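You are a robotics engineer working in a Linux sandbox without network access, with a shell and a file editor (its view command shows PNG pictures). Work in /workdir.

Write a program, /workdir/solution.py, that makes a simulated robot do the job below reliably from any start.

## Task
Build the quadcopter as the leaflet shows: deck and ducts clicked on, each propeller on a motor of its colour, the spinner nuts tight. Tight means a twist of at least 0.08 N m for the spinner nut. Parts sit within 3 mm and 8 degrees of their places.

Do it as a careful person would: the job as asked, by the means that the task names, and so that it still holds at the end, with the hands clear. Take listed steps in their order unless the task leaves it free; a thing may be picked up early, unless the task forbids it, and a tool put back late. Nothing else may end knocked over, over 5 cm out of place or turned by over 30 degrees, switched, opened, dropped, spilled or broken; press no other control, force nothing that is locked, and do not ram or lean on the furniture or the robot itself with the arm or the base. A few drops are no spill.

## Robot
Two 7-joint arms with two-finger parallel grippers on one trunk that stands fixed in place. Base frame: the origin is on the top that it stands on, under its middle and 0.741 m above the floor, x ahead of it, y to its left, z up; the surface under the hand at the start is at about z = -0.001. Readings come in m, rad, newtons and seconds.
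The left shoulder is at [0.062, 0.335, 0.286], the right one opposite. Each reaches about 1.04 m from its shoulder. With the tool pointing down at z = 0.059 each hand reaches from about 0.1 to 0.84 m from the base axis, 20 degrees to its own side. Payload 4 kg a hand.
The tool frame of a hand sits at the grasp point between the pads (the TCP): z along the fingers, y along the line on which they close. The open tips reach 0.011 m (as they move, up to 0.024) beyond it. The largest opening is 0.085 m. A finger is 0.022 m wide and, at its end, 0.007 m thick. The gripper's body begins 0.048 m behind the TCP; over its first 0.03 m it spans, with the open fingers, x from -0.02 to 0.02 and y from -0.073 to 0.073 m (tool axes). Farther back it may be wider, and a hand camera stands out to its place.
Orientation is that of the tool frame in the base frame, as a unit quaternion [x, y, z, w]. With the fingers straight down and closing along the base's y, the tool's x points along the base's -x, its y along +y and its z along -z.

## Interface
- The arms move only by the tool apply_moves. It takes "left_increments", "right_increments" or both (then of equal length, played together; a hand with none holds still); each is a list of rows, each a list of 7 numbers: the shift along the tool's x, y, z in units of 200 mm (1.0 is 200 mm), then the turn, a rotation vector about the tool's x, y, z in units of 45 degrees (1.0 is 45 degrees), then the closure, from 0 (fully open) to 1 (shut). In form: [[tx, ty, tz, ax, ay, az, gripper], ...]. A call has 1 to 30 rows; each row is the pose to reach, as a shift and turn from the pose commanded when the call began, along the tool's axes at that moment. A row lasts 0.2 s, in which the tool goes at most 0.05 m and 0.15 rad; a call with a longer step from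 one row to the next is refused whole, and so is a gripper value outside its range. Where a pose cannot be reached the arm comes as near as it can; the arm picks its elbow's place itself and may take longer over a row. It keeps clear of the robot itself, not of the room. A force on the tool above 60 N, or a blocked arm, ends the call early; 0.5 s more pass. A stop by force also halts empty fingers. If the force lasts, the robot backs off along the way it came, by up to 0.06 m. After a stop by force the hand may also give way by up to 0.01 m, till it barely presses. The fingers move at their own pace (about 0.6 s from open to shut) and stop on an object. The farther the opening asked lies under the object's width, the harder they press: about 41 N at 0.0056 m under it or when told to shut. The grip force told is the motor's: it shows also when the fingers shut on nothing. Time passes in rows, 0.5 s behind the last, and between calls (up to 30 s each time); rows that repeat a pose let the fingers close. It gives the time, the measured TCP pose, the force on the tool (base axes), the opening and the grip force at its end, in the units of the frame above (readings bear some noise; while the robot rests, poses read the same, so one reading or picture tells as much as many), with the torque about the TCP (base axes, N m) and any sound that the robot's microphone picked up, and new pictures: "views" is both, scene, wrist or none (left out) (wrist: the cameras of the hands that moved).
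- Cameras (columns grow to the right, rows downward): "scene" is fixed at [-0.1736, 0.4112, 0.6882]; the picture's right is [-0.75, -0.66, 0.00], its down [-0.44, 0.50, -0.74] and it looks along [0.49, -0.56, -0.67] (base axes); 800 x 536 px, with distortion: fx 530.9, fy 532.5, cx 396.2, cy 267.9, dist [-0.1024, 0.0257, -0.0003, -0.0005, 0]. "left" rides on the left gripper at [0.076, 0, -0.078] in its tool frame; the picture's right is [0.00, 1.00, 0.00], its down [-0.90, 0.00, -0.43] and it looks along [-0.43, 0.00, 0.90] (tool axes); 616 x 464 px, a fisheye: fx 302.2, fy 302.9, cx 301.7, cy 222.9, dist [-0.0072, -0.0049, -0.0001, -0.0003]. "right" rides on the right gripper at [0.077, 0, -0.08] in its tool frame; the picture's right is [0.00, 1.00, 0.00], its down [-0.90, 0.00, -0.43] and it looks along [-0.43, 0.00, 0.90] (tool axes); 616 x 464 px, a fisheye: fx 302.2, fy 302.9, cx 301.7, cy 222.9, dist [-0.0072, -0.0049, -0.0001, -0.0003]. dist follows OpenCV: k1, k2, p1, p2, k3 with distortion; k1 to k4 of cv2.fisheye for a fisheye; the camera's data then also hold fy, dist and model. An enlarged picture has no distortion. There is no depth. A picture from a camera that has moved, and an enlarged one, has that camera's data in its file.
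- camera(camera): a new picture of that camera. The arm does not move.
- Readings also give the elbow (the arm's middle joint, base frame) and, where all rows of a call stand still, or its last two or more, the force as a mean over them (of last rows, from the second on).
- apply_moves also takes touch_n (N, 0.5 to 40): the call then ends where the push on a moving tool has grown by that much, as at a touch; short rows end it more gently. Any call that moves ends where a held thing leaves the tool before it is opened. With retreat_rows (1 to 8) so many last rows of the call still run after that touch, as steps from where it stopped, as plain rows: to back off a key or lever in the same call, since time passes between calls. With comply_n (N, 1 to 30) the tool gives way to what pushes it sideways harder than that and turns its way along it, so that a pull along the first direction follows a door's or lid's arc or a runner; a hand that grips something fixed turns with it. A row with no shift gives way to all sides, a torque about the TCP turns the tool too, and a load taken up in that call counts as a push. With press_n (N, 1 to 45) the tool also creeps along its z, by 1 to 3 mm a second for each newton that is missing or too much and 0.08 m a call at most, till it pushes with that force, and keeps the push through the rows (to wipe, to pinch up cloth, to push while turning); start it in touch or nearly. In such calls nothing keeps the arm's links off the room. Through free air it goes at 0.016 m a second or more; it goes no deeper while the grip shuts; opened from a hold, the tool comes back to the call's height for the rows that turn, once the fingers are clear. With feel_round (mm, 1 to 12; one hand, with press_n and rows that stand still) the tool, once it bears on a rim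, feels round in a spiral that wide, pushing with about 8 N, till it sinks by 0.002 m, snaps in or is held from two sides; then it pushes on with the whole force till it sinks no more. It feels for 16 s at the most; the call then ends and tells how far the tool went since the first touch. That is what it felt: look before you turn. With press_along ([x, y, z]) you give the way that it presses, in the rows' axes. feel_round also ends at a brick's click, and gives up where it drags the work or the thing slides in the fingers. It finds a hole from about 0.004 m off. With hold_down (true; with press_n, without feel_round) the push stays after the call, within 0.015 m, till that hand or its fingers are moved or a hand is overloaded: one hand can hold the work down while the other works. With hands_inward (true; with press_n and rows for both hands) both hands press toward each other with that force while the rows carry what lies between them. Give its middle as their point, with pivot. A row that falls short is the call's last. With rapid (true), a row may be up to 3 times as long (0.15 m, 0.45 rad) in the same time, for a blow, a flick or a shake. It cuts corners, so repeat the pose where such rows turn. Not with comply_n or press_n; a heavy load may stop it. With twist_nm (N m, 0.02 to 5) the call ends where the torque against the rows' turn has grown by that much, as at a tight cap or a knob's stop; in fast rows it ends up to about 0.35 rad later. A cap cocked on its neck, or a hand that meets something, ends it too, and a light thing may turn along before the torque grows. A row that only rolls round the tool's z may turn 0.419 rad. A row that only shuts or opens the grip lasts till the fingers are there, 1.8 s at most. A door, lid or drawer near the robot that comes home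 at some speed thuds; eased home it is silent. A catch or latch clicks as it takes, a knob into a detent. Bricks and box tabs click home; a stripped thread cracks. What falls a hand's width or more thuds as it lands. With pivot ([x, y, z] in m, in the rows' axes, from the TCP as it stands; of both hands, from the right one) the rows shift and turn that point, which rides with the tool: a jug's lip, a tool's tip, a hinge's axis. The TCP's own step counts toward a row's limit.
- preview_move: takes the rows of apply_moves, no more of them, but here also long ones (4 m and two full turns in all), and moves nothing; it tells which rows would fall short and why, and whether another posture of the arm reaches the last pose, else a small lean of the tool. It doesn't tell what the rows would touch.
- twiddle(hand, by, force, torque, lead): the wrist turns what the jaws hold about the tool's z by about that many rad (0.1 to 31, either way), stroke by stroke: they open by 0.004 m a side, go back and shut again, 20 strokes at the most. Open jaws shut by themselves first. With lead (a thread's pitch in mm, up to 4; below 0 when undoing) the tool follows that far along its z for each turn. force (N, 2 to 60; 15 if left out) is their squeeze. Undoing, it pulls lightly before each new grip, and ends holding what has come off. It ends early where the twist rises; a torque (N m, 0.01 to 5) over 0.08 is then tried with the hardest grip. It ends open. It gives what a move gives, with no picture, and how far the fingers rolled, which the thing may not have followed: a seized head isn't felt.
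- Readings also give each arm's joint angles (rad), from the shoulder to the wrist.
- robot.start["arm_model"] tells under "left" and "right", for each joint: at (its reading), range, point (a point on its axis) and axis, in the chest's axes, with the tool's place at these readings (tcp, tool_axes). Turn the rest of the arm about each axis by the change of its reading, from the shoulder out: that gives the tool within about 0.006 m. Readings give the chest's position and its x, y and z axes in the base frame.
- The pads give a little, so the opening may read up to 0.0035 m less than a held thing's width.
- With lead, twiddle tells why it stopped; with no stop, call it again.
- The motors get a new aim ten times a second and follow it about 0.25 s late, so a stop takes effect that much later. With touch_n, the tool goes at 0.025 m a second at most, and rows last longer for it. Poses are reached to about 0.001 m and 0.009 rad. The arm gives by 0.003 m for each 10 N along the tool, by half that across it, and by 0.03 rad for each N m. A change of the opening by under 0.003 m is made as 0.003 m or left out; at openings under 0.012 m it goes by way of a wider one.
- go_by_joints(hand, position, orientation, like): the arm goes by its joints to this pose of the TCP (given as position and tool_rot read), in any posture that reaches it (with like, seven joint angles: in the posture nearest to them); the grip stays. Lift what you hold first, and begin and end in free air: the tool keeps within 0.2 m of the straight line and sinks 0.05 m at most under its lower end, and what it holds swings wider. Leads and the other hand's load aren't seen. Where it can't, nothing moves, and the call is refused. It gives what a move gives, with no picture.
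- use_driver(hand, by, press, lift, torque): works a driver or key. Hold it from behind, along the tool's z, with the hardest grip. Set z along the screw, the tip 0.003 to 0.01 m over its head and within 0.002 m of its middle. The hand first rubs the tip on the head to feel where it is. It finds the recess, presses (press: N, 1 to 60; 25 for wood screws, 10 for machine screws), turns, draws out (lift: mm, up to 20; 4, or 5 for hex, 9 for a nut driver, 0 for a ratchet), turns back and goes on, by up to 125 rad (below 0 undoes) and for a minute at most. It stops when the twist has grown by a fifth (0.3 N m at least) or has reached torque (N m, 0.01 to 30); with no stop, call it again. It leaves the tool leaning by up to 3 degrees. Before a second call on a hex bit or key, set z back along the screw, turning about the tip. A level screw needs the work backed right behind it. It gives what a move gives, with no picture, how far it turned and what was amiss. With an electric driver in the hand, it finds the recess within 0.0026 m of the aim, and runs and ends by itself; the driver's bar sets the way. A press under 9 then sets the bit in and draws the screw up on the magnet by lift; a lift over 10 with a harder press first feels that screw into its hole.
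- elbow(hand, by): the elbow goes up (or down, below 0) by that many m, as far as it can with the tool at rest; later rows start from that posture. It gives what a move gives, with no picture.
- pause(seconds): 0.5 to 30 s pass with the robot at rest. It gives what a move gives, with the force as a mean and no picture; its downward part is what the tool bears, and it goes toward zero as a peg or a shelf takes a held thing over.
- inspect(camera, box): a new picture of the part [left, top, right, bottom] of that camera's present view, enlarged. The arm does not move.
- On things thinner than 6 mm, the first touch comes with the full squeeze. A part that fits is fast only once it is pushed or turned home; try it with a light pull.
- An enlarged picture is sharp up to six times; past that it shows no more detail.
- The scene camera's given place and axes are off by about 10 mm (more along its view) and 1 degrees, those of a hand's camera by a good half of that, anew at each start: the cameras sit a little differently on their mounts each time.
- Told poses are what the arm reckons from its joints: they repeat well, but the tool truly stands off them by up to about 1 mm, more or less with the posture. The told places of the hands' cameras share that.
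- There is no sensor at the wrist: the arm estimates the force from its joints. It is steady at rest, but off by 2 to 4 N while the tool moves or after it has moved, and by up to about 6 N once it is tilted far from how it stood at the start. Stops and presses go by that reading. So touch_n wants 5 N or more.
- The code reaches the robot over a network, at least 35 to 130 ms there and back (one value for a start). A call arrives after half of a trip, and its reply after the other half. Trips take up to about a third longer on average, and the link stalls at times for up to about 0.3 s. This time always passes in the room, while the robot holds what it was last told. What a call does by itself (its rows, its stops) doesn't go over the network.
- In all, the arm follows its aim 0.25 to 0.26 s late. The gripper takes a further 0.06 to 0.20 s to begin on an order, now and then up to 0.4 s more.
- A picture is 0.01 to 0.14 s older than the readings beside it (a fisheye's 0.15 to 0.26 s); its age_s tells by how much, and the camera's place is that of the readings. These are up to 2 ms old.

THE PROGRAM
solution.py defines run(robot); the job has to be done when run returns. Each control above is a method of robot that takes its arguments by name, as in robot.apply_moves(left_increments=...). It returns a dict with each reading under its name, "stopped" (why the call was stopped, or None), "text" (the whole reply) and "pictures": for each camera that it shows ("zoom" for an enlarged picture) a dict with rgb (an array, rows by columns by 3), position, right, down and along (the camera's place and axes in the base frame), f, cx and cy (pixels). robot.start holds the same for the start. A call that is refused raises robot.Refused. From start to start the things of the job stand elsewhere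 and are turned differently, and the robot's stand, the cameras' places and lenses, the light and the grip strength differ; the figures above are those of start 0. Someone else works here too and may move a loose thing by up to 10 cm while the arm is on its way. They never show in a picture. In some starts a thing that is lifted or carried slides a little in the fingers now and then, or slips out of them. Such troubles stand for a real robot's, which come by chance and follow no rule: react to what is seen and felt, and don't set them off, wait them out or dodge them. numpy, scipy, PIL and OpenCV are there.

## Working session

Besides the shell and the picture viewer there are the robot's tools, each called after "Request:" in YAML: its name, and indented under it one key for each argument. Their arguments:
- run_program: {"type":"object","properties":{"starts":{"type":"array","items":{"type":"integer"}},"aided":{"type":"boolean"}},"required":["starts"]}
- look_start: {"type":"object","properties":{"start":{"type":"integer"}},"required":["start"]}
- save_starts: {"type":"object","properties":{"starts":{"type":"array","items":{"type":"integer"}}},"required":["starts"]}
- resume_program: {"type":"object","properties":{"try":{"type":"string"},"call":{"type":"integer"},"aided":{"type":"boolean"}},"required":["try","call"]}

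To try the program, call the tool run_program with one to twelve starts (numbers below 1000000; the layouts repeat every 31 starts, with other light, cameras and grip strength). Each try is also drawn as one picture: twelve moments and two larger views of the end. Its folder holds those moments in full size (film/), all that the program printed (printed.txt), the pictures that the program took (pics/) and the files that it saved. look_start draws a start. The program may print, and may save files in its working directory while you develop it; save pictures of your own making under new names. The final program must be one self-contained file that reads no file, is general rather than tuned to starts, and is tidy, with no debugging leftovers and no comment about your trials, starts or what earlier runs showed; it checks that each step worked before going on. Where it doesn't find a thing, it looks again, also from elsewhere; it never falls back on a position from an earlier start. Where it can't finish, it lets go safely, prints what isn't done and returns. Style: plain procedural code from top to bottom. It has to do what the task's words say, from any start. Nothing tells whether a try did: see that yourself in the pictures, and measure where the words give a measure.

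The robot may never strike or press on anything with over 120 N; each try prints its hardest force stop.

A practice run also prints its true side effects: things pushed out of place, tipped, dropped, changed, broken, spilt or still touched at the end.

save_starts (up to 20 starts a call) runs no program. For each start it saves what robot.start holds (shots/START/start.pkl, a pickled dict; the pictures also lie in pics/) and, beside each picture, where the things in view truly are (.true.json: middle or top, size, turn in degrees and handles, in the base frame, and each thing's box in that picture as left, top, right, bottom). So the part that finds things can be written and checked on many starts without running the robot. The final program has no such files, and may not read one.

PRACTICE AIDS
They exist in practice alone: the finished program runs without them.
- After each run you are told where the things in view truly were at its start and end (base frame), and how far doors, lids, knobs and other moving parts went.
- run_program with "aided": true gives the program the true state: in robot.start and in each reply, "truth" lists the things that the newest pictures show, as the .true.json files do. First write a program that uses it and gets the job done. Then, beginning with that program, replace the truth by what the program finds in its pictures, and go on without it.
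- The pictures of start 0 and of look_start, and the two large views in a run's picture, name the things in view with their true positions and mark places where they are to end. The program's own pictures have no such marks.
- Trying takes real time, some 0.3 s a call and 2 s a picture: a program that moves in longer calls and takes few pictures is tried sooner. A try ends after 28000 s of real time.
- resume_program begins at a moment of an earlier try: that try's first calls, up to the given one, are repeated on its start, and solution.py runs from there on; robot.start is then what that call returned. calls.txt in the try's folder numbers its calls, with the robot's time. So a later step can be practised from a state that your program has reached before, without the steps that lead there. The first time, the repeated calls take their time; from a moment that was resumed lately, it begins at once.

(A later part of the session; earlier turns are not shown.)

View /workdir/runs/036_start25/film.png

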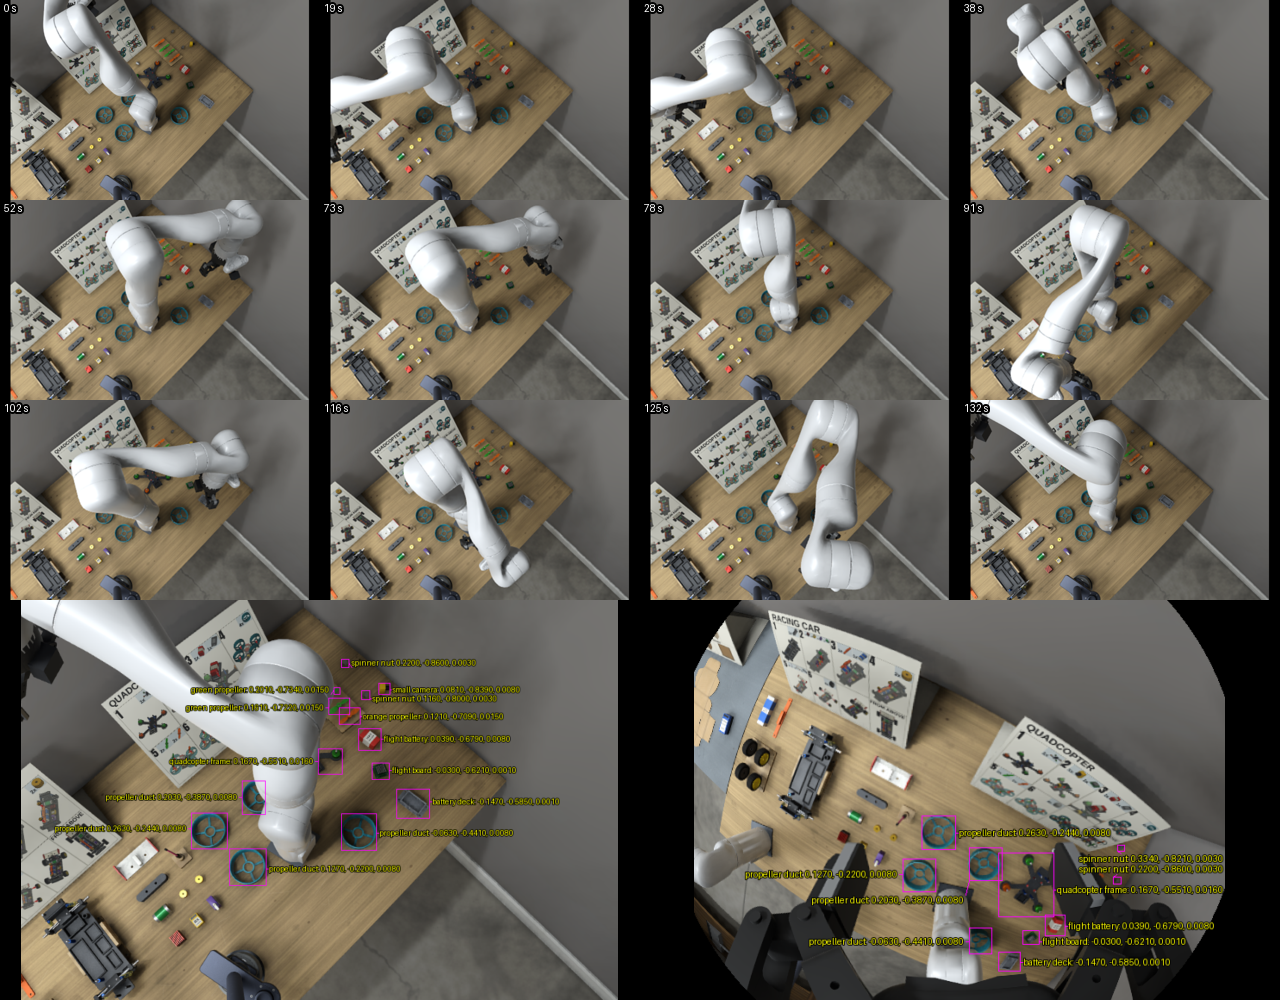

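View /workdir/runs/036_start25/map.png

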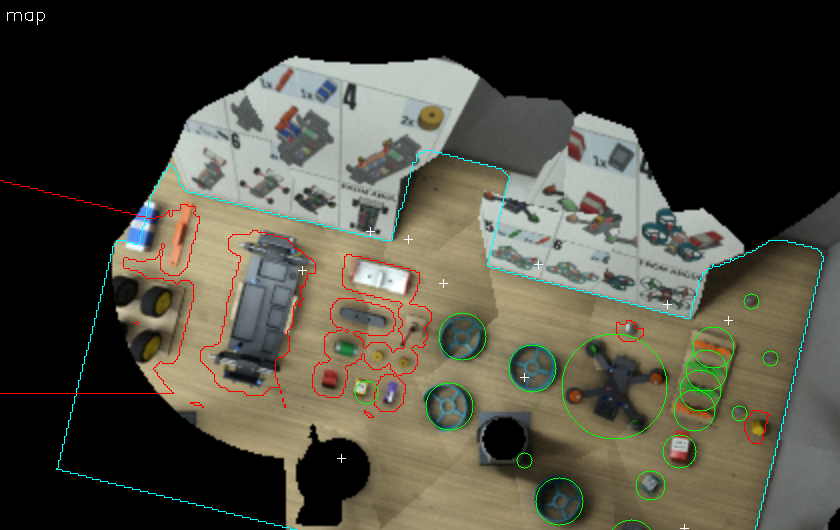

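```bash
cd /workdir && cat src/a_head.py src/e_arms.py
```

```text
"""Builds the quadcopter of the leaflet with two arms.

Every part has a small solid model. A part is found by its colour, measured by fitting the model's
edges to enlarged pictures, measured again in the hand, set on the frame and checked there.
Lengths are in mm and angles in rad; a pose is a 4 x 4 matrix.
"""
import itertools

import cv2
import numpy as np
from scipy import ndimage
from scipy.optimize import least_squares
from scipy.spatial.distance import cdist
from scipy.spatial.transform import Rotation

PI = np.pi
DEG = PI / 180
X, Y, Z = np.eye(3)
HANDS = ("left", "right")


# ---------------------------------------------------------------- poses

def unit(v):
    return v / (np.linalg.norm(v, axis=-1, keepdims=True) + 1e-12)


def shift(x=0.0, y=0.0, z=0.0):
    pose = np.eye(4)
    pose[:3, 3] = x, y, z
    return pose


def turn(rotvec):
    pose = np.eye(4)
    pose[:3, :3] = cv2.Rodrigues(np.asarray(rotvec, float))[0]
    return pose


def inverse(pose):
    back = np.eye(4)
    back[:3, :3] = pose[:3, :3].T
    back[:3, 3] = -pose[:3, :3].T @ pose[:3, 3]
    return back


def apply(pose, points):
    return np.asarray(points, float) @ pose[:3, :3].T + pose[:3, 3]


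def rotvec_of(pose):
    return Rotation.from_matrix(pose[:3, :3]).as_rotvec()


def yaw_of(pose):
    return np.arctan2(pose[1, 0], pose[0, 0])


def wrap(angle, period=2 * PI):
    return (angle + period / 2) % period - period / 2


def angle_between(a, b):
    return np.arccos(np.clip(unit(a) @ unit(b), -1, 1))


def gap(a, b):
    """The distance and the angle between two poses."""
    return np.linalg.norm(a[:3, 3] - b[:3, 3]), np.linalg.norm(rotvec_of(inverse(a) @ b))


def nudged(pose, motion):
    """The pose shifted by motion[:3] and turned about its origin by motion[3:], in base axes."""
    moved = turn(motion[3:]) @ pose
    moved[:3, 3] = pose[:3, 3] + motion[:3]
    return moved


# ---------------------------------------------------------------- what is known of the robot and the room

OVERHEAD = 76
LEAFLET = 240
SLIDE = 42
CELL = 4.0
CELLS = np.moveaxis(np.mgrid[-200:1000:CELL, -1000:760:CELL, 0:1], 0, 3)[:, :, 0]
world = {}


def note(reply):
    """Keeps the readings of a reply."""
    world["readings"].update({key: value for key, value in reply.items() if key != "pictures"})
    heard = [line for line in reply["text"].splitlines() if line.startswith("heard")]
    world["snapped"] |= any("snap" in line or "click" in line for line in heard)
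    return reply


def reading(hand, name):
    return np.array(world["readings"][f"{hand}_{name}"], float)


def tool_pose(hand):
    return shift(*1000 * reading(hand, "position")) @ turn(Rotation.from_quat(reading(hand, "tool_rot")).as_rotvec())


def opening_of(hand):
    return 1000 * float(reading(hand, "opening"))


def joints_of(hand):
    return reading(hand, "joint angles")


def other_hand(hand):
    return "left" if hand == "right" else "right"


def told_pose(picture):
    axes = Rotation.from_matrix(np.array([picture["right"], picture["down"], picture["along"]]).T)
    return shift(*1000 * np.array(picture["position"])) @ turn(axes.as_rotvec())


def set_up(robot):
    world.clear()
    world.update(robot=robot, readings={}, arms={}, views=[], fixtures=[], room=None, taken=[], falls=[], slot=None, leeway=0,
                 table=0.0, snapped=False, foreign=np.False_, dice=np.random.default_rng(0))
    world["things"] = [{"kind": name, "pose": None, "state": "lost", "faint": False, "snapped": False, "failures": [], "moves": 0}
                       for name, facts in KINDS.items() for _ in range(facts["count"])]
    note(robot.start)
    chest = shift(*1000 * np.array(robot.start["chest position"]))
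    chest[:3, :3] = np.array(robot.start["chest axes"]).T
    for hand in HANDS:
        told, picture = robot.start["arm_model"][hand], robot.start["pictures"][hand]
        world["arms"][hand] = {
            "at": np.array(told["at"]), "range": np.array(told["range"]), "tool": tool_pose(hand), "aim": tool_pose(hand), "samples": 1,
            "points": apply(chest, 1000 * np.array(told["point"])), "axes": unit(np.array(told["axis"]) @ chest[:3, :3].T),
            "lens": picture, "mount": inverse(tool_pose(hand)) @ told_pose(picture), "error": np.eye(4),
            "cast": np.zeros(2), "wood": 0, "table": 0.0, "closure": 0.0, "load": None, "width": 0.0,
            "parked": False, "calibrated": False, "met": []}
        home = shift(290, 70, 340) @ pointing(0.3) if hand == "left" else shift(340, 80, 580) @ pointing(0.25, 0.35)
        world["arms"][hand]["home"] = posture(hand, shift(*shoulder_of(hand)[:2]) @ home)
    world["fixtures"].append((stand_model(), HERE))


# ---------------------------------------------------------------- reach

def forward(hand, joints):
    """For rows of joint angles: the tool's poses, and a point on each joint's axis with that axis."""
    arm = world["arms"][hand]
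    change = np.atleast_2d(joints) - arm["at"]
    steps = np.tile(np.eye(4), (len(change), 7, 1, 1))
    steps[..., :3, :3] = Rotation.from_rotvec((change[..., None] * arm["axes"]).reshape(-1, 3)).as_matrix().reshape(-1, 7, 3, 3)
    steps[..., :3, 3] = arm["points"] - np.einsum("nkij,kj->nki", steps[..., :3, :3], arm["points"])
    for k in range(1, 7):
        steps[:, k] = steps[:, k - 1] @ steps[:, k]
    points = np.einsum("nkij,kj->nki", steps[..., :3, :3], arm["points"]) + steps[..., :3, 3]
    return steps[:, 6] @ arm["tool"], points, np.einsum("nkij,kj->nki", steps[..., :3, :3], arm["axes"])


def shoulder_of(hand):
    points = world["arms"][hand]["points"]
    return np.r_[points[0, :2], points[1, 2]]


def in_reach(hand, pose):
    wrist = apply(pose, -309.5 * Z) - shoulder_of(hand)
    return 262 < np.linalg.norm(wrist) < 722 and np.hypot(*wrist[:2]) > 150


def rough_postures(hand, pose):
    """The two postures with the elbow up that bring the tool near a pose, the one with the easier wrist first."""
    wrist = apply(pose, -309.5 * Z) - shoulder_of(hand)
    span, sense = np.linalg.norm(wrist), np.sign(world["arms"][hand]["axes"][0, 2])
    lean = np.arccos(wrist[2] / span) - np.arccos((421 ** 2 + span ** 2 - 314 ** 2) / (2 * 421 * span))
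    arm = [sense * np.arctan2(wrist[1], wrist[0]), lean, 0, np.arccos((span ** 2 - 421 ** 2 - 314 ** 2) / (2 * 421 * 314))]
    rest = inverse(forward(hand, arm + [0, 0, 0])[0][0]) @ pose
    rolls, pitch = -sense * np.arctan2([rest[1, 2], rest[2, 1]], [rest[0, 2], -rest[2, 0]]), np.arccos(np.clip(rest[2, 2], -1, 1))
    both = np.r_[arm, rolls[0], -pitch, rolls[1]], np.r_[arm, wrap(rolls[0] + PI), pitch, wrap(rolls[1] + PI)]
    return sorted(both, key=lambda joints: abs(joints[4]) - 0.5 * np.sign(joints[5]))


def limits_of(hand):
    return world["arms"][hand]["range"].T + np.outer([1, -1], [0.95, 0.05, 1.5, 0.04, 0.4, 0.06, 0.15])


def posture(hand, pose, like=None, swivel=0.0):
    """Joint angles that put the tool at the pose, or None: like some given ones, or else with the elbow up and swivelled."""
    if not in_reach(hand, pose):
        return None
    limits, firmness = limits_of(hand), np.array([0, 0, 1, 0, 0.08, 0, 0])
    for joints in rough_postures(hand, pose) if like is None else [like]:
        if (np.abs(np.clip(joints, *limits) - joints) > 0.3 + abs(swivel)).any():
            continue
        wish = swivel * np.eye(7)[2] if like is None else like
        for _ in range(20):
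            tool, points, axes = (value[0] for value in forward(hand, joints))
            error = np.r_[(pose[:3, 3] - tool[:3, 3]) / 300, rotvec_of(pose @ inverse(tool))]
            jacobian = np.hstack([np.cross(axes, tool[:3, 3] - points) / 300, axes]).T
            step = np.linalg.solve(jacobian.T @ jacobian + 2e-4 * np.diag(firmness + 0.1),
                                   jacobian.T @ error + 2e-4 * firmness * (wish - joints))
            joints = joints + step * min(1, 0.5 / (np.abs(step).max() + 1e-9))
            if np.abs(step).max() < 0.004:
                break
        joints = wrap(joints) if like is None else joints
        if np.abs(np.clip(joints, *limits) - joints).max() <= (0 if like is None else 0.025) and np.linalg.norm(error) < 0.01:
            return joints
    return None


def pointing(yaw, tilt=0.0):
    """The tool pointing down with its camera toward yaw; a tilt above zero brings the camera on top."""
    return turn(Z * yaw) @ turn(X * PI) @ turn(Y * tilt)


# ---------------------------------------------------------------- keeping clear

def tip_reach(opening):
    """How far the finger tips stand beyond the TCP."""
    return np.sqrt(57.15 ** 2 - (opening / 2 - 5.4) ** 2) - 32.4


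def hand_balls(opening):
    """Balls (x, y, z, radius) that fill the gripper in the tool's axes."""
    half, tip, balls = opening / 2, tip_reach(opening), []
    for side in (-1, 1):
        balls += [(x, side * (half + y), tip - 1, 1) for x in (-10, -5, 0, 5, 10) for y in (1, 6)]
        balls += [(x, side * (half + 3.5), tip - z, 3.5) for x in (-7.5, 7.5) for z in (5, 11, 18, 26, 34)]
        balls += [(0, side * (half + 7.5), tip - z, 6) for z in (10, 20, 30)]
        balls += [(x, side * (half + 9), tip - 45, 8.5) for x in (-9, 9)]
        for x, y, z in np.linspace((7, half + 25, tip - 51), (10, min(56 + half / 4, 64), -62 - 0.54 * half), 5):
            balls += [(x, side * y, z, 8.5), (-x, side * y, z, 8.5)]
        balls += [(0, side * 45, -77, 15), (0, side * (half / 2 + 10), -58, 20), (0, side * 23, -85, 22), (57, side * 30, -155, 22)]
    balls += [(-41, 0, -93, 20), (-41, 0, -112, 20), (81, 0, -98, 22), (55, 0, -114, 12), (57, 0, -155, 22)]
    return np.array(balls + [(0, 0, -z, 41) for z in (125, 160, 200, 240, 275)], float)


def balls_on_tool(tools, opening, load=None):
    """For rows of tool poses: the centres of the balls that fill the gripper and outline its load, and their radii.

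    The load is a thing and its pose in the tool's axes.
    """
    balls, tools = hand_balls(opening), np.asarray(tools)
    if load:
        rim = apply(load[1], model_of(load[0]["kind"])["edges"][::5, :3])
        balls = np.vstack([balls, np.c_[rim, np.zeros(len(rim))]])
    return np.einsum("nij,kj->nki", tools[:, :3, :3], balls[:, :3]) + tools[:, None, :3, 3], balls[:, 3]


def balls_on_links(hand, joints):
    """For rows of joint angles: the centres of the balls that fill the arm, and their radii; the last twelve are its base."""
    _, points, axes = forward(hand, joints)
    centres, radii = [], []
    for joint, radius in ((5, 42), (3, 50), (1, 50)):
        centres += [points[:, [joint]] + side * 22 * axes[:, [joint]] for side in (-1, 1)]
        radii += [radius] * 2
        if joint > 1:
            centres += [points[:, [joint]] * (1 - t) + points[:, [joint - 2]] * t for t in np.arange(1, 7) / 7]
            radii += [radius] * 6
    centres += [np.tile([*shoulder_of(hand)[:2], z], (len(points), 1, 1)) for z in range(240, 0, -30)]
    return np.concatenate(centres, 1), np.array(radii + [49] * 8)


def arm_balls(hand, joints, opening):
    """The balls of the gripper and the arm together."""
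    parts = balls_on_tool(forward(hand, joints)[0], opening), balls_on_links(hand, joints)
    return tuple(np.hstack(values) for values in zip(*parts))


def distance_to(model, pose, points):
    local = apply(inverse(pose), points)
    nearest = np.full(len(points), 1e4)
    for at, hx, hy, corner, z0, z1, wall in model["solids"]:
        x, y, z = apply(at, local).T
        dx, dy, dz = np.abs(x) - hx, np.abs(y) - hy, np.maximum(z0 - z, z - z1)
        side = np.hypot(np.maximum(dx, 0), np.maximum(dy, 0)) + np.minimum(np.maximum(dx, dy), 0) - corner
        side = np.maximum(side, -side - wall)
        nearest = np.minimum(nearest, np.hypot(np.maximum(side, 0), np.maximum(dz, 0)) + np.minimum(np.maximum(side, dz), 0))
    return nearest


def stand_model():
    """The camera mast between the arms and the plates under them."""
    model = new_model()
    add_solid(model, HERE, 124, 124, 62, -20, 106)
    add_solid(model, shift(-30), 202, 76, 16, 54, 141)
    add_solid(model, shift(0, 0, 80) @ turn(-Y * 15 * DEG), 72, 72, 36, 0, 700)
    add_solid(model, shift(-130), 200, 200, 30, 700, 950)
    for hand in HANDS:
        add_solid(model, shift(*shoulder_of(hand)[:2]), 92, 92, 0, -20, -4)
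    return finished(model)


def middle_of(thing, pose=None):
    return apply(thing["pose"] if pose is None else pose, KINDS[thing["kind"]]["height"] / 2 * Z)


def on_map(values, points):
    return ndimage.map_coordinates(values, ((points - CELLS[0, 0])[:, :2] / CELL).T, order=1, mode="nearest")


def room_distance(points):
    """The distance to the walls, to the leaflets that lean back from the bare top, and to whatever else stands on it."""
    room, height = world["room"], points[:, 2] - world["table"]
    if room is None:
        return height - 280
    depth, side = (points @ room["axes"])[:, :2].T
    ahead = 10 - world["leeway"] * (height < 35) - 0.57 * np.clip(height, 0, 270)
    leaning = on_map(room["leaflets"], points + ahead[:, None] * room["axes"][:, 0]) - 1
    return np.min([side - room["right"] + 2, room["back"] - depth + 2, np.maximum(leaning, height - 275),
                   np.maximum(on_map(room["clutter"], points), height - 135)], axis=0)


def room_round(hand, points, sizes, ignore, berth, rival_joints, floor):
    """The room (mm) that balls of a hand or its arm have beyond the berth. Below zero is too near.

    The other arm counts as parked unless its joint angles are given. Floor is a least height over the table.
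    """
    room = np.minimum(points[:, 2] - world["arms"][hand]["table"] - floor + 2, room_distance(points)) - berth
    for model, pose in world["fixtures"]:
        room = np.minimum(room, distance_to(model, pose, points) - min(berth, 8))
    for thing in things_of(None, "loose") + things_of(None, "seated") * all(skipped["kind"] != "frame" for skipped in ignore):
        if not any(thing is skipped for skipped in ignore):
            near = np.linalg.norm(points - middle_of(thing), axis=1) < KINDS[thing["kind"]]["radius"] + sizes + berth + 30
            if near.any():
                room[near] = np.minimum(room[near], distance_to(KINDS[thing["kind"]]["model"], thing["pose"], points[near]) - berth)
    rival = other_hand(hand)
    theirs, radii = arm_balls(rival, world["arms"][rival]["home"] if rival_joints is None else rival_joints, opening_of(rival))
    apart = cdist(points, theirs[0, radii > 8]) - radii[radii > 8]
    return np.minimum(room, apart.min(1) - 30) - sizes


def hand_room(hand, tools, opening, load=None, ignore=(), berth=1.0, rival_joints=None, floor=0.0):
    """For rows of tool poses: the room that the gripper and its load have."""
    centres, radii = balls_on_tool(tools, opening, load)
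    points, sizes = centres.reshape(-1, 3), np.tile(radii + 1.5 * (radii > 8), len(centres))
    offsets = points - shoulder_of(hand)
    base = np.minimum(np.hypot(np.hypot(*offsets.T[:2]), np.maximum(offsets[:, 2], 0)) - 49, np.linalg.norm(offsets, axis=1) - 80)
    room = room_round(hand, points, sizes, [*ignore, *(load or ())[:1]], berth, rival_joints, floor)
    return np.minimum(room, base - sizes - berth).reshape(len(centres), -1).min(1)


def arm_room(hand, joints, berth=1.0, rival_joints=None):
    """For rows of joint angles: the room that the arm's links have; postures in which it has met something are barred."""
    centres, radii = balls_on_links(hand, joints)
    sizes = np.tile(radii[:-12] + 20, len(centres))
    room = room_round(hand, centres[:, :-12].reshape(-1, 3), sizes, (), berth, rival_joints, 0).reshape(len(centres), -1)
    barred = [np.linalg.norm(centres - met, axis=2).max(1) - 50 for met in world["arms"][hand]["met"]]
    return np.min([room.min(1), *barred], axis=0)


def free_posture(hand, poses, berth=1.0):
    """Joint angles for the first of some nearby poses, from which the arm's links stay clear in all of them; or None."""
    for swivel in (0, 0.4, -0.4, 0.8, -0.8, 1.2, -1.2) if all(in_reach(hand, pose) for pose in poses) else ():
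        first = posture(hand, poses[0], swivel=swivel)
        if first is not None and arm_room(hand, first, berth)[0] >= 0:
            others = [posture(hand, pose, first) for pose in poses[1:]]
            if all(joints is not None and arm_room(hand, joints, berth)[0] >= 0 for joints in others):
                return first
    return None


def clear_posture(hand, poses, opening, load=None, ignore=(), berth=1.0):
    """Like free_posture, but the hand has to be clear too."""
    if all(in_reach(hand, pose) for pose in poses) and hand_room(hand, poses, opening, load, ignore, berth).min() >= 0:
        return free_posture(hand, poses, berth)
    return None


def can_glide(hand, pose, ignore=()):
    """Whether hand and arm stay clear if they go on from where they are to a nearby pose."""
    joints = posture(hand, pose, joints_of(hand))
    return (joints is not None and arm_room(hand, joints)[0] > -10
            and hand_room(hand, [pose], opening_of(hand), ignore=ignore)[0] > -2)


def between(a, b):
    return np.linspace(a, b, int(np.abs((b - a) * [1, 1, 0.6, 1, 0.6, 0.6, 0.25]).max() / 0.03) + 3)


def detours(hand, ends):
    """Postures to head for from either end of a way, by turns: first above and behind the ends, then ever farther off."""
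    tools, dice = forward(hand, ends)[0], world["dice"]
    for (up, back), k in itertools.product(((60, 0), (160, 0), (30, 60), (60, 150)), range(2)):
        yield posture(hand, shift(0, 0, up) @ tools[k] @ shift(0, 0, -back), ends[k])
    for spread in np.linspace(0.3, 1.2, 70):
        for k in range(2):
            aside = spread * np.r_[dice.normal(0, 100, 2), dice.uniform(20, 300), dice.normal(0, 0.4, 3)]
            yield posture(hand, nudged(tools[k], aside), ends[k])
        for k in range(2):
            yield ends[k] + spread * dice.normal(0, 0.6, 7)
        for k in range(2):
            mixture = np.clip(dice.uniform(-0.5, 1.3, 7), 0, 1)
            yield ends[k] + mixture * ((ends[1 - k] if dice.uniform() < 0.5 else world["arms"][hand]["home"]) - ends[k])


def find_route(hand, goal):
    """Postures from the present one to the goal with a free straight way from each to the next, or None.

    The way stays high and gives everything a wide berth, except near an end that is itself low or tight.
    """
    ends, rival, opening, load = [joints_of(hand), goal], joints_of(other_hand(hand)), opening_of(hand), world["arms"][hand]["load"]

    def room(path):
        tools = forward(hand, path)[0]
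        centres, radii = balls_on_tool(tools, opening, load)
        height = (centres[..., 2] - radii).min(1) - world["table"] - OVERHEAD
        return np.c_[hand_room(hand, tools, opening, load, (), 10, rival), arm_room(hand, path, 10, rival), height], tools[:, :3, 3]

    def farthest(a, b):
        path = between(a, b)
        spare, places = room(path)
        least = tight - [1.5, 3, 10] + np.maximum(cdist(places, end_places)[..., None] - [150, 150, 0], 0) * [0.06, 0.06, 0.7]
        blocked = np.flatnonzero((spare < np.minimum(least.min(1), 0)).any(1))
        return b if not len(blocked) else path[blocked[0] - 2] if blocked[0] > 2 else None

    def grow(tree, toward):
        way = min(tree, key=lambda way: np.linalg.norm((way[-1] - toward) * [1, 1.5, 0.6, 1, 0.6, 0.6, 0.25]))
        reached = farthest(way[-1], toward)
        if reached is not None:
            tree.append([*way, reached])
        return reached

    tight, end_places = room(ends)
    if farthest(*ends) is goal:
        return ends
    trees = [[[end]] for end in ends]
    for k, joints in enumerate(detours(hand, ends)):
        node = None if joints is None else grow(trees[k % 2], np.clip(joints, *limits_of(hand)))
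        if node is not None and grow(trees[1 - k % 2], node) is node:
            ahead, route = trees[0][-1][1:] + trees[1][-1][-2::-1], ends[:1]
            while ahead:
                skip = next((n for n in range(len(ahead) - 1, 0, -1) if farthest(route[-1], ahead[n]) is ahead[n]), 0)
                route, ahead = [*route, ahead[skip]], ahead[skip + 1:]
            return route
    return None


# ---------------------------------------------------------------- moving

def track_aim(hand, aim=None):
    """Keeps up with the commanded pose, from which rows count; aim is where the last call should have left it.

    The joints move in steps, so the readings scatter round that pose and are averaged.
    """
    arm, told = world["arms"][hand], tool_pose(hand)
    if aim is None or gap(aim, told)[0] > 1.6 or gap(aim, told)[1] > 0.012:
        arm.update(aim=told, samples=0)
    else:
        arm["samples"] = min(arm["samples"] + 1, 3 if gap(aim, arm["aim"])[0] > 100 else 6)
        arm["aim"] = nudged(aim, np.r_[told[:3, 3] - aim[:3, 3], rotvec_of(told @ inverse(aim))] / arm["samples"])


def rows_for(hand, poses):
    arm = world["arms"][hand]
    steps = [inverse(arm["aim"]) @ pose for pose in poses]
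    return {f"{hand}_increments": [np.r_[step[:3, 3] / 200, rotvec_of(step) / (PI / 4), arm["closure"]].tolist() for step in steps]}


def meets_body(hand, pose):
    """Whether the robot would hold the hand back from a pose, as too near to its own body."""
    return "robot's body" in world["robot"].preview_move(**rows_for(hand, [pose]))["text"]


def send(hand, poses, **options):
    """Takes the tool through the poses; the reply tells if it was stopped."""
    for first in range(0, len(poses), 30):
        part = poses[first:first + 30]
        reply = note(world["robot"].apply_moves(**rows_for(hand, part), **options))
        track_aim(hand, None if reply["stopped"] or "press_n" in options else part[-1])
        if reply["stopped"] or gap(tool_pose(hand), part[-1])[0] > 8 or gap(tool_pose(hand), part[-1])[1] > 0.03:
            break
    return reply


def glide(hand, pose, step=15.0, **options):
    """Goes to the pose in a straight line, by so many mm a row."""
    start = world["arms"][hand]["aim"]
    distance, angle = gap(start, pose)
    count = int(max(distance / step, angle / 0.1)) + 1
    motion = np.r_[pose[:3, 3] - start[:3, 3], rotvec_of(pose @ inverse(start))]
    return send(hand, [nudged(start, motion * (k + 1) / count) for k in range(count)] + [pose], **options)


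def arrive(hand, pose, step=8.0):
    return not glide(hand, pose, step)["stopped"] and gap(tool_pose(hand), pose)[0] < 2


def set_opening(hand, opening):
    arm = world["arms"][hand]
    arm["closure"] = float(np.clip(1 - opening / 85.5, 0, 1))
    return send(hand, [arm["aim"]])


def swing(hand, joints, pose=None):
    """Goes to a posture by the joints, in stages so short that the tool stays near a straight line."""
    start = joints_of(hand)
    tools = forward(hand, np.linspace(start, joints, 9))[0]
    places, pose = tools[:, :3, 3], tools[-1] if pose is None else pose
    if np.linalg.norm(places - np.linspace(places[0], places[-1], 9), axis=1).max() > 140 or places[:, 2].min() < places[::8, 2].min() - 30:
        return swing(hand, (start + joints) / 2) and swing(hand, joints, pose)
    try:
        reply = note(world["robot"].go_by_joints(hand=hand, position=(pose[:3, 3] / 1000).tolist(), like=joints.tolist(),
                                                 orientation=Rotation.from_matrix(pose[:3, :3]).as_quat().tolist()))
    except world["robot"].Refused:
        if np.abs(joints - start).max() > 0.6:
            return swing(hand, (start + joints) / 2) and swing(hand, joints, pose)
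        return not send(hand, [*forward(hand, between(start, joints))[0], pose])["stopped"] and gap(tool_pose(hand), pose)[0] < 2
    track_aim(hand, None if reply["stopped"] else pose)
    if reply["stopped"] and "left the tool" not in reply["stopped"]:
        world["arms"][hand]["met"].append(balls_on_links(hand, joints_of(hand) + 0.1 * unit(joints - start))[0])
    return not reply["stopped"]


def travel(hand, pose, *onward):
    """Takes the tool to a pose in free air, ready to glide onward, along a way that keeps clear of everything known."""
    world["arms"][hand]["parked"] = False
    ready = free_posture(hand, [*onward, pose])
    ready = free_posture(hand, [*onward, pose], -8) if ready is None else ready
    goal = None if ready is None else posture(hand, pose, ready)
    route = None if goal is None else find_route(hand, goal)
    return route is not None and all(swing(hand, joints) for joints in route[1:-1]) and swing(hand, goal, pose)


def park(hand):
    """Puts an arm where it is out of the other one's way."""
    arm = world["arms"][hand]
    if not arm["parked"]:
        arm["parked"] = travel(hand, forward(hand, arm["home"])[0][0])
    return arm["parked"]
```

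```bash
cd /workdir && cat src/g_survey.py
```

```text
# ---------------------------------------------------------------- mapping the table

def grown(mask, margin):
    """A mask of the map widened by so many mm, or narrowed if they are below zero."""
    if margin < 0:
        return ~grown(~mask, -margin)
    return cv2.distanceTransform((~mask).astype(np.uint8), cv2.DIST_L2, 5) <= margin / CELL + 0.01


def without_specks(mask, least):
    _, labels, stats, _ = cv2.connectedComponentsWithStats(mask.astype(np.uint8))
    return mask & (stats[labels, cv2.CC_STAT_AREA] >= least)


def unhidden(hand, camera, points, joints):
    """Which points a hand's camera sees past its fingers, the mast and the arms, whose postures are given."""
    eye, pixels = camera["pose"][:3, 3], project(camera, points)
    seen = in_picture(camera, pixels, 3) & (np.linalg.norm(pixels - [camera["cx"], camera["cy"]], axis=1) < camera["f"])
    seen[seen] = ~hidden(points[seen], eye, [*camera["bodies"], world["fixtures"][0]])
    for arm in HANDS:
        centres, radii = arm_balls(arm, joints[arm], 85)
        large = radii > (40 if arm == hand else 8)
        offsets = centres[0, large] - eye
        along = unit(points[seen] - eye) @ offsets.T
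        seen[seen] = ~((along > 0) & ((offsets ** 2).sum(1) - along ** 2 < (radii[large] + 3) ** 2)).any(1)
    return seen


def chart(view):
    """Lays a wide picture out on the map: which cells it shows, and which of them are bare wood."""
    arm = world["arms"][view["hand"]]
    view.update(pose=view["told"] @ arm["error"], table=arm["table"], doubt=0 if arm["calibrated"] else 12)
    cells, eye = CELLS + arm["table"] * Z, view["pose"][:3, 3]
    distance = np.linalg.norm(cells - eye, axis=2)
    seen = distance < min(1.6 * eye[2], 570)
    seen[seen] = unhidden(view["hand"], view, cells[seen], view["joints"])
    light = view["rgb"].max(2)
    even = np.abs(np.log((light + 12.0) / (cv2.medianBlur(light, 11) + 12.0))) < 0.3
    strange = without_specks(~((colour_mask(view, "wood") > 0) & even), 16)
    view.update(pixels=project(view, cells).astype(np.float32), seen=seen, explained=view.get("explained", False) & seen,
                weight=(grown(seen, -12 - view["doubt"]) * (400 / distance) ** 6).astype(np.float32))
    view["bare"] = seen & (sample(cv2.blur(strange.astype(np.float32), (3, 3)), view["pixels"]) < 0.2)


def shadow_of(view, model, pose):
    """The cells that a body covers in a wide picture."""
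    eye, mask = view["pose"][:3, 3], np.zeros(CELLS.shape[:2], np.uint8)
    ring = np.array([(np.cos(a), np.sin(a), 0) for a in (np.arange(16) + 0.5) * PI / 8])
    for at, hx, hy, corner, z0, z1, _ in model["solids"]:
        rim = np.sign(ring) * [hx, hy, 0] + corner * ring
        rays = apply(pose @ inverse(at), np.vstack([rim + z0 * Z, rim + z1 * Z])) - eye
        if rays[:, 2].max() < -20:
            cells = (eye + rays * (view["table"] - eye[2]) / rays[:, 2:] - CELLS[0, 0]) / CELL
            cv2.fillConvexPoly(mask, cv2.convexHull(np.round(cells[:, 1::-1]).astype(np.int32)), 1)
    return mask > 0


def covered_cells(view):
    """The cells that the known parts cover in a wide picture."""
    mask = np.zeros_like(view["seen"])
    for thing in things_of(None, "loose", "seated"):
        mask |= shadow_of(view, KINDS[thing["kind"]]["model"], thing["pose"])
    return mask


def room_axes(rim):
    """The directions of the walls, from the cells where the bare top ends."""
    def sharpness(yaw):
        counts = [np.histogram(values, 800, (-1200, 1200))[0] for values in (rim @ turn(Z * yaw)[:3, :2]).T]
        return (ndimage.gaussian_filter1d(np.array(counts, float), 1.5) ** 2).sum()

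    return turn(Z * max(np.arange(-25, 25, 0.25) * DEG, key=sharpness))[:3, :3]


def extremes(pick, lanes, values, mask, default):
    """For each lane of the map, the least or greatest value among its cells in the mask."""
    result = np.full(lanes.max() + 1, float(default))
    pick.at(result, lanes[mask], values[mask])
    return result


def draw_map():
    """Works out the walls, the leaflets and the clutter from all wide pictures; what was not seen counts as taken."""
    views, footprints = world["views"], np.zeros(CELLS.shape[:2], bool)
    doubt = max(view["doubt"] for view in views)
    for view in views:
        known = [covered_cells(view)] + [shadow_of(view, model, pose) for model, pose in world["fixtures"][1:]]
        view["explained"] |= grown(np.any(known, axis=0), 12 + view["doubt"]) & view["seen"]
    for thing in things_of(None, "loose", "seated"):
        footprints |= shadow_of({"pose": shift(0, 0, 1e5), "table": 0}, KINDS[thing["kind"]]["model"], thing["pose"])
    seen, bare = (np.any([view[key] for view in views], axis=0) for key in ("seen", "bare"))
    safe = sum(view["weight"] * (grown(view["bare"] | view["explained"], -6 - view["doubt"]) - 0.5) for view in views) > 0
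    top = ndimage.binary_fill_holes(without_specks(grown(grown(bare | footprints, -8), 8), 1200))
    axes = room_axes(CELLS[top & grown(seen & ~top, CELL)])
    depth, side = np.moveaxis(CELLS @ axes[:, :2], 2, 0)
    rows, columns = (np.round((values - values.min()) / CELL).astype(int) for values in (depth, side))
    front, back = np.sort(depth[top])[[25, -25]]
    right = np.percentile(extremes(np.minimum, rows, side, top, 1e4)[np.unique(rows[top])], 25)
    right = min(right, shoulder_of("right") @ axes[:, 1] - 100)
    farthest = ndimage.grey_closing(extremes(np.maximum, columns, depth, top, front), 31)
    first_gap = extremes(np.minimum, columns, depth, ~top & (depth > back - LEAFLET), 1e4)
    open_top = depth < ndimage.grey_closing(np.minimum(first_gap, back), 15)[columns]
    safe |= (depth > back - LEAFLET) & grown(bare | np.any([view["explained"] for view in views], axis=0), -6)
    stand = distance_to(*world["fixtures"][0], CELLS.reshape(-1, 3)).reshape(seen.shape) < 22
    clutter = grown(open_top & (depth > front) & (side > right), -20 - doubt) & ~safe & ~stand
    clutter &= grown(seen, -32) | (CELLS[..., 0] > 150)
    clutter &= grown(without_specks(clutter, 70), 80)
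    leaflets = ~open_top & (side > right + 70) & (depth < back - 45)
    if world["slot"] is not None:
        leaflets = (leaflets | ndimage.shift(leaflets, SLIDE / CELL * axes[:2, 1], order=0)) & (side > world["slot"])
    world["room"] = {"axes": axes, "front": front, "right": right, "back": back,
                     "inside": (depth > front) & (depth < farthest[columns]) & (side > right),
                     "leaflets": ndimage.distance_transform_edt(~leaflets, (0.87 * CELL, CELL)),
                     "clutter": CELL * ndimage.distance_transform_edt(~clutter)}


# ---------------------------------------------------------------- finding the parts

def candidates(view, name):
    """The places where a wide picture shows something of such a part's size and colour, the nearest first.

    An upright nut mirrors the wood and shows only as a speck, which counts where it has wood all round.
    """
    facts, eye, known = KINDS[name], view["pose"][:3, 3], grown(covered_cells(view), 4)
    unknown = grown(view["seen"], -8) & world["room"]["inside"] & ~known & ~world["foreign"]
    coloured, wood = (np.any([sample(colour_mask(view, colour), view["pixels"]) > 127 for colour in colours], axis=0)
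                      for colours in (facts["colours"], ["wood"]))
    level, spots = apply(facts["rests"][0], facts["height"] / 2 * Z)[2], []
    for mask, smoothing in ((~view["bare"], CELL), (coloured, 0 if facts["model"]["mirror"] else CELL)):
        solid = grown(grown(ndimage.binary_fill_holes(mask & unknown), -smoothing), smoothing)
        count, labels, stats, centres = cv2.connectedComponentsWithStats(solid.astype(np.uint8))
        for k in range(1, count):
            spot, area = CELLS[0, 0] + np.r_[CELL * centres[k, ::-1], view["table"]], stats[k, cv2.CC_STAT_AREA] * CELL ** 2
            spot += (eye - spot) * level / (eye - spot)[2]
            if facts["area"][0] < area < facts["area"][1] and all(np.linalg.norm(spot - other) > 12 for other in spots):
                patch = labels == k
                ring = grown(patch, 14) & ~grown(patch, 4)
                apart = view["bare"][ring].mean() > 0.4 and area > 150 or (wood | known)[ring].mean() > 0.9
                if apart and coloured[patch].mean() > 0.1:
                    spots.append(spot)
    return sorted(spots, key=lambda spot: np.linalg.norm(spot - eye))


def askew_rests(facts):
    """The ways in which a part may lie against or on top of others."""
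    ways = [turn(Z * yaw)[:3, 0] for yaw in np.arange(0, 2 * PI / facts["symmetry"], PI / 4)]
    level = [(HERE, z) for z in (0, 10, 20, 32)]
    tilted = [(turn(way * tilt * DEG), z) for way in ways for tilt, z in ((18, 0), (18, 14), (18, 30), (36, 0), (36, 16), (54, 3))]
    return [shift(0, 0, z) @ lying(facts, rest @ tilt) for rest in facts["rests"] if rest[2, 3] != PEG
            for tilt, z in level + (tilted if abs(rest[2, 2]) > 0.9 else [])]


def is_taken(name, place):
    return any(np.linalg.norm(middle_of(twin) - place) < 12 for twin in things_of(name, "loose", "seated"))


def recognise(view, thing, spot, reach=8, askew=False):
    """Tells from an enlarged picture whether the part lies at a spot, and if so notes its pose."""
    name, arm = thing["kind"], world["arms"][view["hand"]]
    facts, model, eye = KINDS[name], model_of(name), view["pose"][:3, 3]
    step, starts, others = np.clip(facts["radius"] / 16, 1.2, 4), [], neighbours(thing, spot)
    tumbled = arm["calibrated"] and (name == "nut" or has_fallen(name, spot))
    rests = askew_rests(facts) if askew else facts["rests"] if tumbled else facts["rests"][:1]
    for group in np.array_split(rests, min(len(rests), 8)):
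        guesses = []
        for rest in group:
            middle = apply(rest, facts["height"] / 2 * Z)
            centre = spot + (eye - spot) * (arm["table"] + middle[2] - spot[2]) / (eye - spot)[2]
            period = 2 * PI / (facts["symmetry"] if abs(rest[2, 2]) > 0.99 else 1)
            guesses += [shift(*centre) @ turn(Z * yaw) @ shift(*-middle) @ rest for yaw in np.arange(0, period, 1.8 * step / facts["radius"])]
        starts += search(model, guesses, view, 0.2 * facts["radius"] + reach, step, others=() if askew else others,
                         taken=[twin["pose"][:3, 3] for twin in things_of(name, "loose", "seated")])
    spread = (8, 8, 8, 12, 12, 8) if askew else (4, 4, 0.2, 0.1, 0.1, 8) if arm["calibrated"] else (8, 8, 6, 0.7, 0.7, 8)
    found = best_fit(model, starts, view, spread, others=others, reaches=(step + 1,) * (1 + 2 * askew) + (1.5, 0.9, 0.55, 0.35))
    if has_fallen(name, spot):
        found = loosened(name, found, view, others)
    expected = any(twin["pose"] is not None and np.linalg.norm(middle_of(twin) - spot) < 10 for twin in things_of(name, "lost"))
    if not agrees(found, 0.55 + 0.1 * askew + (0.5 if expected else 1.2) / facts["radius"]) or found["colours"] < 0.35 + 0.2 * askew:
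        return False
    if is_taken(name, middle_of(thing, found["pose"])):
        return False
    thing.update(state="loose", view=view, faint=found["edges"] < 0.62 + 2.8 / facts["radius"] and np.linalg.norm(eye - spot) > 280)
    move_thing(thing, found["pose"])
    return True


def still_there(hand, thing, reach):
    """Measures a loose part. If it is not as it was noted, looks whether it has rolled or tipped over close by."""
    if sight(hand, thing, reach):
        return True
    thing["state"] = "lost"
    recognise(close_up(hand, middle_of(thing), 1.2 * KINDS[thing["kind"]]["radius"] + 30), thing, middle_of(thing), 25)
    return False


def envelope(name):
    model, size = new_model(), KINDS[name]["radius"] + 3
    add_solid(model, HERE, 2 * size, 2 * size, size, -3, KINDS[name]["height"] + 3)
    return finished(model)


def wide_view(hand):
    view = new_view(hand)
    balance(hand, view)
    view.update(cast=world["arms"][hand]["cast"], joints={arm: joints_of(arm) for arm in HANDS})
    view["bodies"] += [(envelope(thing["kind"]), thing["pose"]) for thing in things_of(None, "held")]
    chart(view)
    world["views"].append(view)
    del world["views"][20:-16]
    return view


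def take_stock(hand):
    """Takes a wide picture, adds it to the map and looks in it for the parts that are missing."""
    view = wide_view(hand)
    draw_map()
    for name in KINDS:
        for spot in candidates(view, name)[:8] if things_of(name, "lost") else ():
            known = on_map(covered_cells(view).astype(float), spot[None])[0] > 0.5
            if things_of(name, "lost") and not known:
                recognise(close_up(hand, spot, 1.2 * KINDS[name]["radius"] + 8), things_of(name, "lost")[0], spot)
    draw_map()


def look_at(spot, distance, twist=0.0):
    """Points a hand's camera at a spot on the table and takes stock from there; twist varies the side it looks from.

    Returns the hand that looked, if any.
    """
    loaded = [hand for hand in HANDS if world["arms"][hand]["load"]]
    around = spot + np.array([(x, y, 0) for x in (-70, 0, 70) for y in (-70, 0, 70)])
    stands = []
    for hand, yaw, tilt in itertools.product(loaded or HANDS, range(-135, 136, 45), (0, 15, -15, 30, -30, 42, -42)):
        bearing = np.arctan2(*(spot - shoulder_of(hand))[1::-1])
        cost = abs(tilt) / 15 + abs(yaw * DEG - twist) / 2 + 1.5 * world["arms"][hand]["parked"]
        cost -= 3 * world["arms"][hand]["calibrated"]
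        stands.append((cost, hand, shift(*spot) @ pointing(bearing + yaw * DEG, tilt * DEG) @ shift(0, 0, -distance)))
    tries = 0
    for _, hand, stand in sorted(stands, key=lambda entry: entry[0]):
        joints = {hand: clear_posture(hand, [stand], 85, world["arms"][hand]["load"], berth=20 if world["arms"][hand]["calibrated"] else 35),
                  other_hand(hand): world["arms"][other_hand(hand)]["home"]}
        if joints[hand] is None or unhidden(hand, {**camera_at(hand, stand), "bodies": []}, around, joints).mean() < 0.5:
            continue
        if park(other_hand(hand)) and travel(hand, stand):
            if not loaded:
                set_opening(hand, 85.5)
            take_stock(hand)
            return hand
        tries += 1
        if tries == 3:
            break
    return None


def place_of(thing):
    return np.r_[middle_of(thing)[:2], world["table"]]


def confirm():
    """Takes a closer look at the parts that were recognised only faintly, from afar."""
    for thing in things_of(None) * 3 if any(arm["calibrated"] for arm in world["arms"].values()) else ():
        if thing["faint"] and thing["state"] == "loose":
            place, thing["state"] = place_of(thing), "lost"
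            if not (look_at(place, 130) or look_at(place, 220)):
                thing["state"] = "loose"
            for twin in things_of(thing["kind"], "loose"):
                twin["faint"] &= np.linalg.norm(place_of(twin) - place) > 10


def sweep(twist, whole):
    """Looks over the table from the wall on the right leftward: all of it, or only till nothing is missing."""
    visited = []
    confirm()
    while whole or things_of(None, "lost"):
        room = world["room"]
        depths = room["front"] + 150, max(room["back"] - LEAFLET, room["front"] + 480)
        spots = [room["axes"] @ [depth, room["right"] + 110 + 220 * k, world["table"]] for k in range(4) for depth in depths[::(-1) ** k]]
        spots = [spot for spot in spots if all(np.linalg.norm(spot - before) > 110 for before in visited)]
        if not spots:
            break
        visited.append(spots[0])
        look_at(spots[0], 310, twist)
        confirm()


def look_for(thing, place, distance):
    """Takes one look for a part round a place; one that has fallen may lie askew, on or against others."""
    name, hand = thing["kind"], look_at(place, distance, world["dice"].uniform(-2.3, 2.3))
    if hand is None or thing["state"] != "lost":
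        return
    if name == "frame":
        recognise(close_up(hand, middle_of(thing), 210), thing, middle_of(thing), 95)
    elif not is_taken(name, middle_of(thing)) and thing["pose"][2, 3] > world["table"] + 9 and sight(hand, thing, 3):
        thing["state"] = "loose"
    elif has_fallen(name, place) and distance < 300:
        recognise(close_up(hand, place + 20 * Z, KINDS[name]["radius"] + 70), thing, place + 20 * Z, 55, askew=True)
        thing["faint"] = False
    draw_map()


def look_round(thing):
    """Looks for a part round the place where it was, from several sides."""
    for distance in (230, 310, 150):
        if thing["state"] == "lost" and thing["pose"] is not None:
            look_for(thing, place_of(thing), distance)


def find_lost():
    """Looks for the parts that are not where they were: round there, all over the table, and then on the frame."""
    frame, strayed = things_of("frame")[0], [thing for thing in things_of(None, "lost") if thing["pose"] is not None]
    for thing in strayed:
        look_round(thing)
    sweep(world["dice"].uniform(-2.3, 2.3), False)
    for thing, (x, y, _) in itertools.product(strayed, MOTORS):
        if thing["state"] == "lost" and frame["state"] != "lost" and has_fallen(thing["kind"], place_of(frame)):
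            look_for(thing, apply(frame["pose"], [0.7 * x, 0.7 * y, 0]), 200)


def reconsider(hand):
    """Reads a camera's earlier pictures again, once its mount is known."""
    for thing in things_of(None, "loose"):
        view = thing["view"]
        if view["hand"] == hand:
            middle = apply(inverse(view["pose"]), middle_of(thing))
            view["pose"], thing["state"] = view["told"] @ world["arms"][hand]["error"], "lost"
            recognise(view, thing, apply(view["pose"], middle))
    for view in world["views"]:
        chart(view)
    draw_map()


def add_holder():
    """Notes the wooden board with pegs that the propellers come on."""
    pegs = np.array([thing["pose"][:3, 3] for name in ("orange", "green") for thing in things_of(name, "loose")
                     if thing["pose"][2, 3] > world["table"] + 8])
    if len(pegs) > 1:
        along = np.linalg.svd(pegs - pegs.mean(0))[2][0]
        pose = shift(*pegs.mean(0)[:2], world["table"]) @ turn(Z * np.arctan2(along[1], along[0]))
        model = new_model()
        add_solid(model, HERE, 2 * np.abs(apply(inverse(pose), pegs)[:, 0]).max() + 42, 88, 0, 0, 8)
        for x, y, _ in apply(inverse(pose), pegs):
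            add_solid(model, shift(x, y), 6, 6, 3, 8, 28)
        world["fixtures"].append((finished(model), pose))


def survey():
    """Maps the table, beginning high over its middle, finds the parts and calibrates the cameras on a duct."""
    for hand in HANDS:
        balance(hand, world["robot"].start["pictures"][hand])
        glide(hand, shift(0, 0, max(0, 320 - tool_pose(hand)[2, 3])) @ tool_pose(hand))
    park("left")
    for yaw in (60, 0, -70):
        if travel("right", shift(*shoulder_of("right")[:2]) @ shift(260, 270, 610) @ pointing(yaw * DEG, 22 * DEG) @ shift(0, 0, 310)):
            wide_view("right")
    if not world["views"]:
        return
    draw_map()
    sweep(0.0, True)
    for hand in ("right", "left") * 2:
        ducts = things_of("duct", "loose")
        places = np.array([middle_of(duct) for duct in ducts]).reshape(-1, 3)
        reach = np.linalg.norm((places - shoulder_of(hand))[:, :2], axis=1)
        for k in np.argsort(0.3 * np.abs(reach - 430) - np.minimum(room_distance(places), 220)):
            if not world["arms"][hand]["calibrated"] and calibrate(hand, ducts[k]):
                reconsider(hand)
        sweep(1.2, False)
    add_holder()
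    draw_map()
    if not things_of(None, "lost"):
        leftmost = max(middle_of(thing)[1] for thing in things_of(None))
        world["foreign"] = grown(world["room"]["clutter"] == 0, 8) | (CELLS[..., 1] > max(leftmost, 200) + 250)
```

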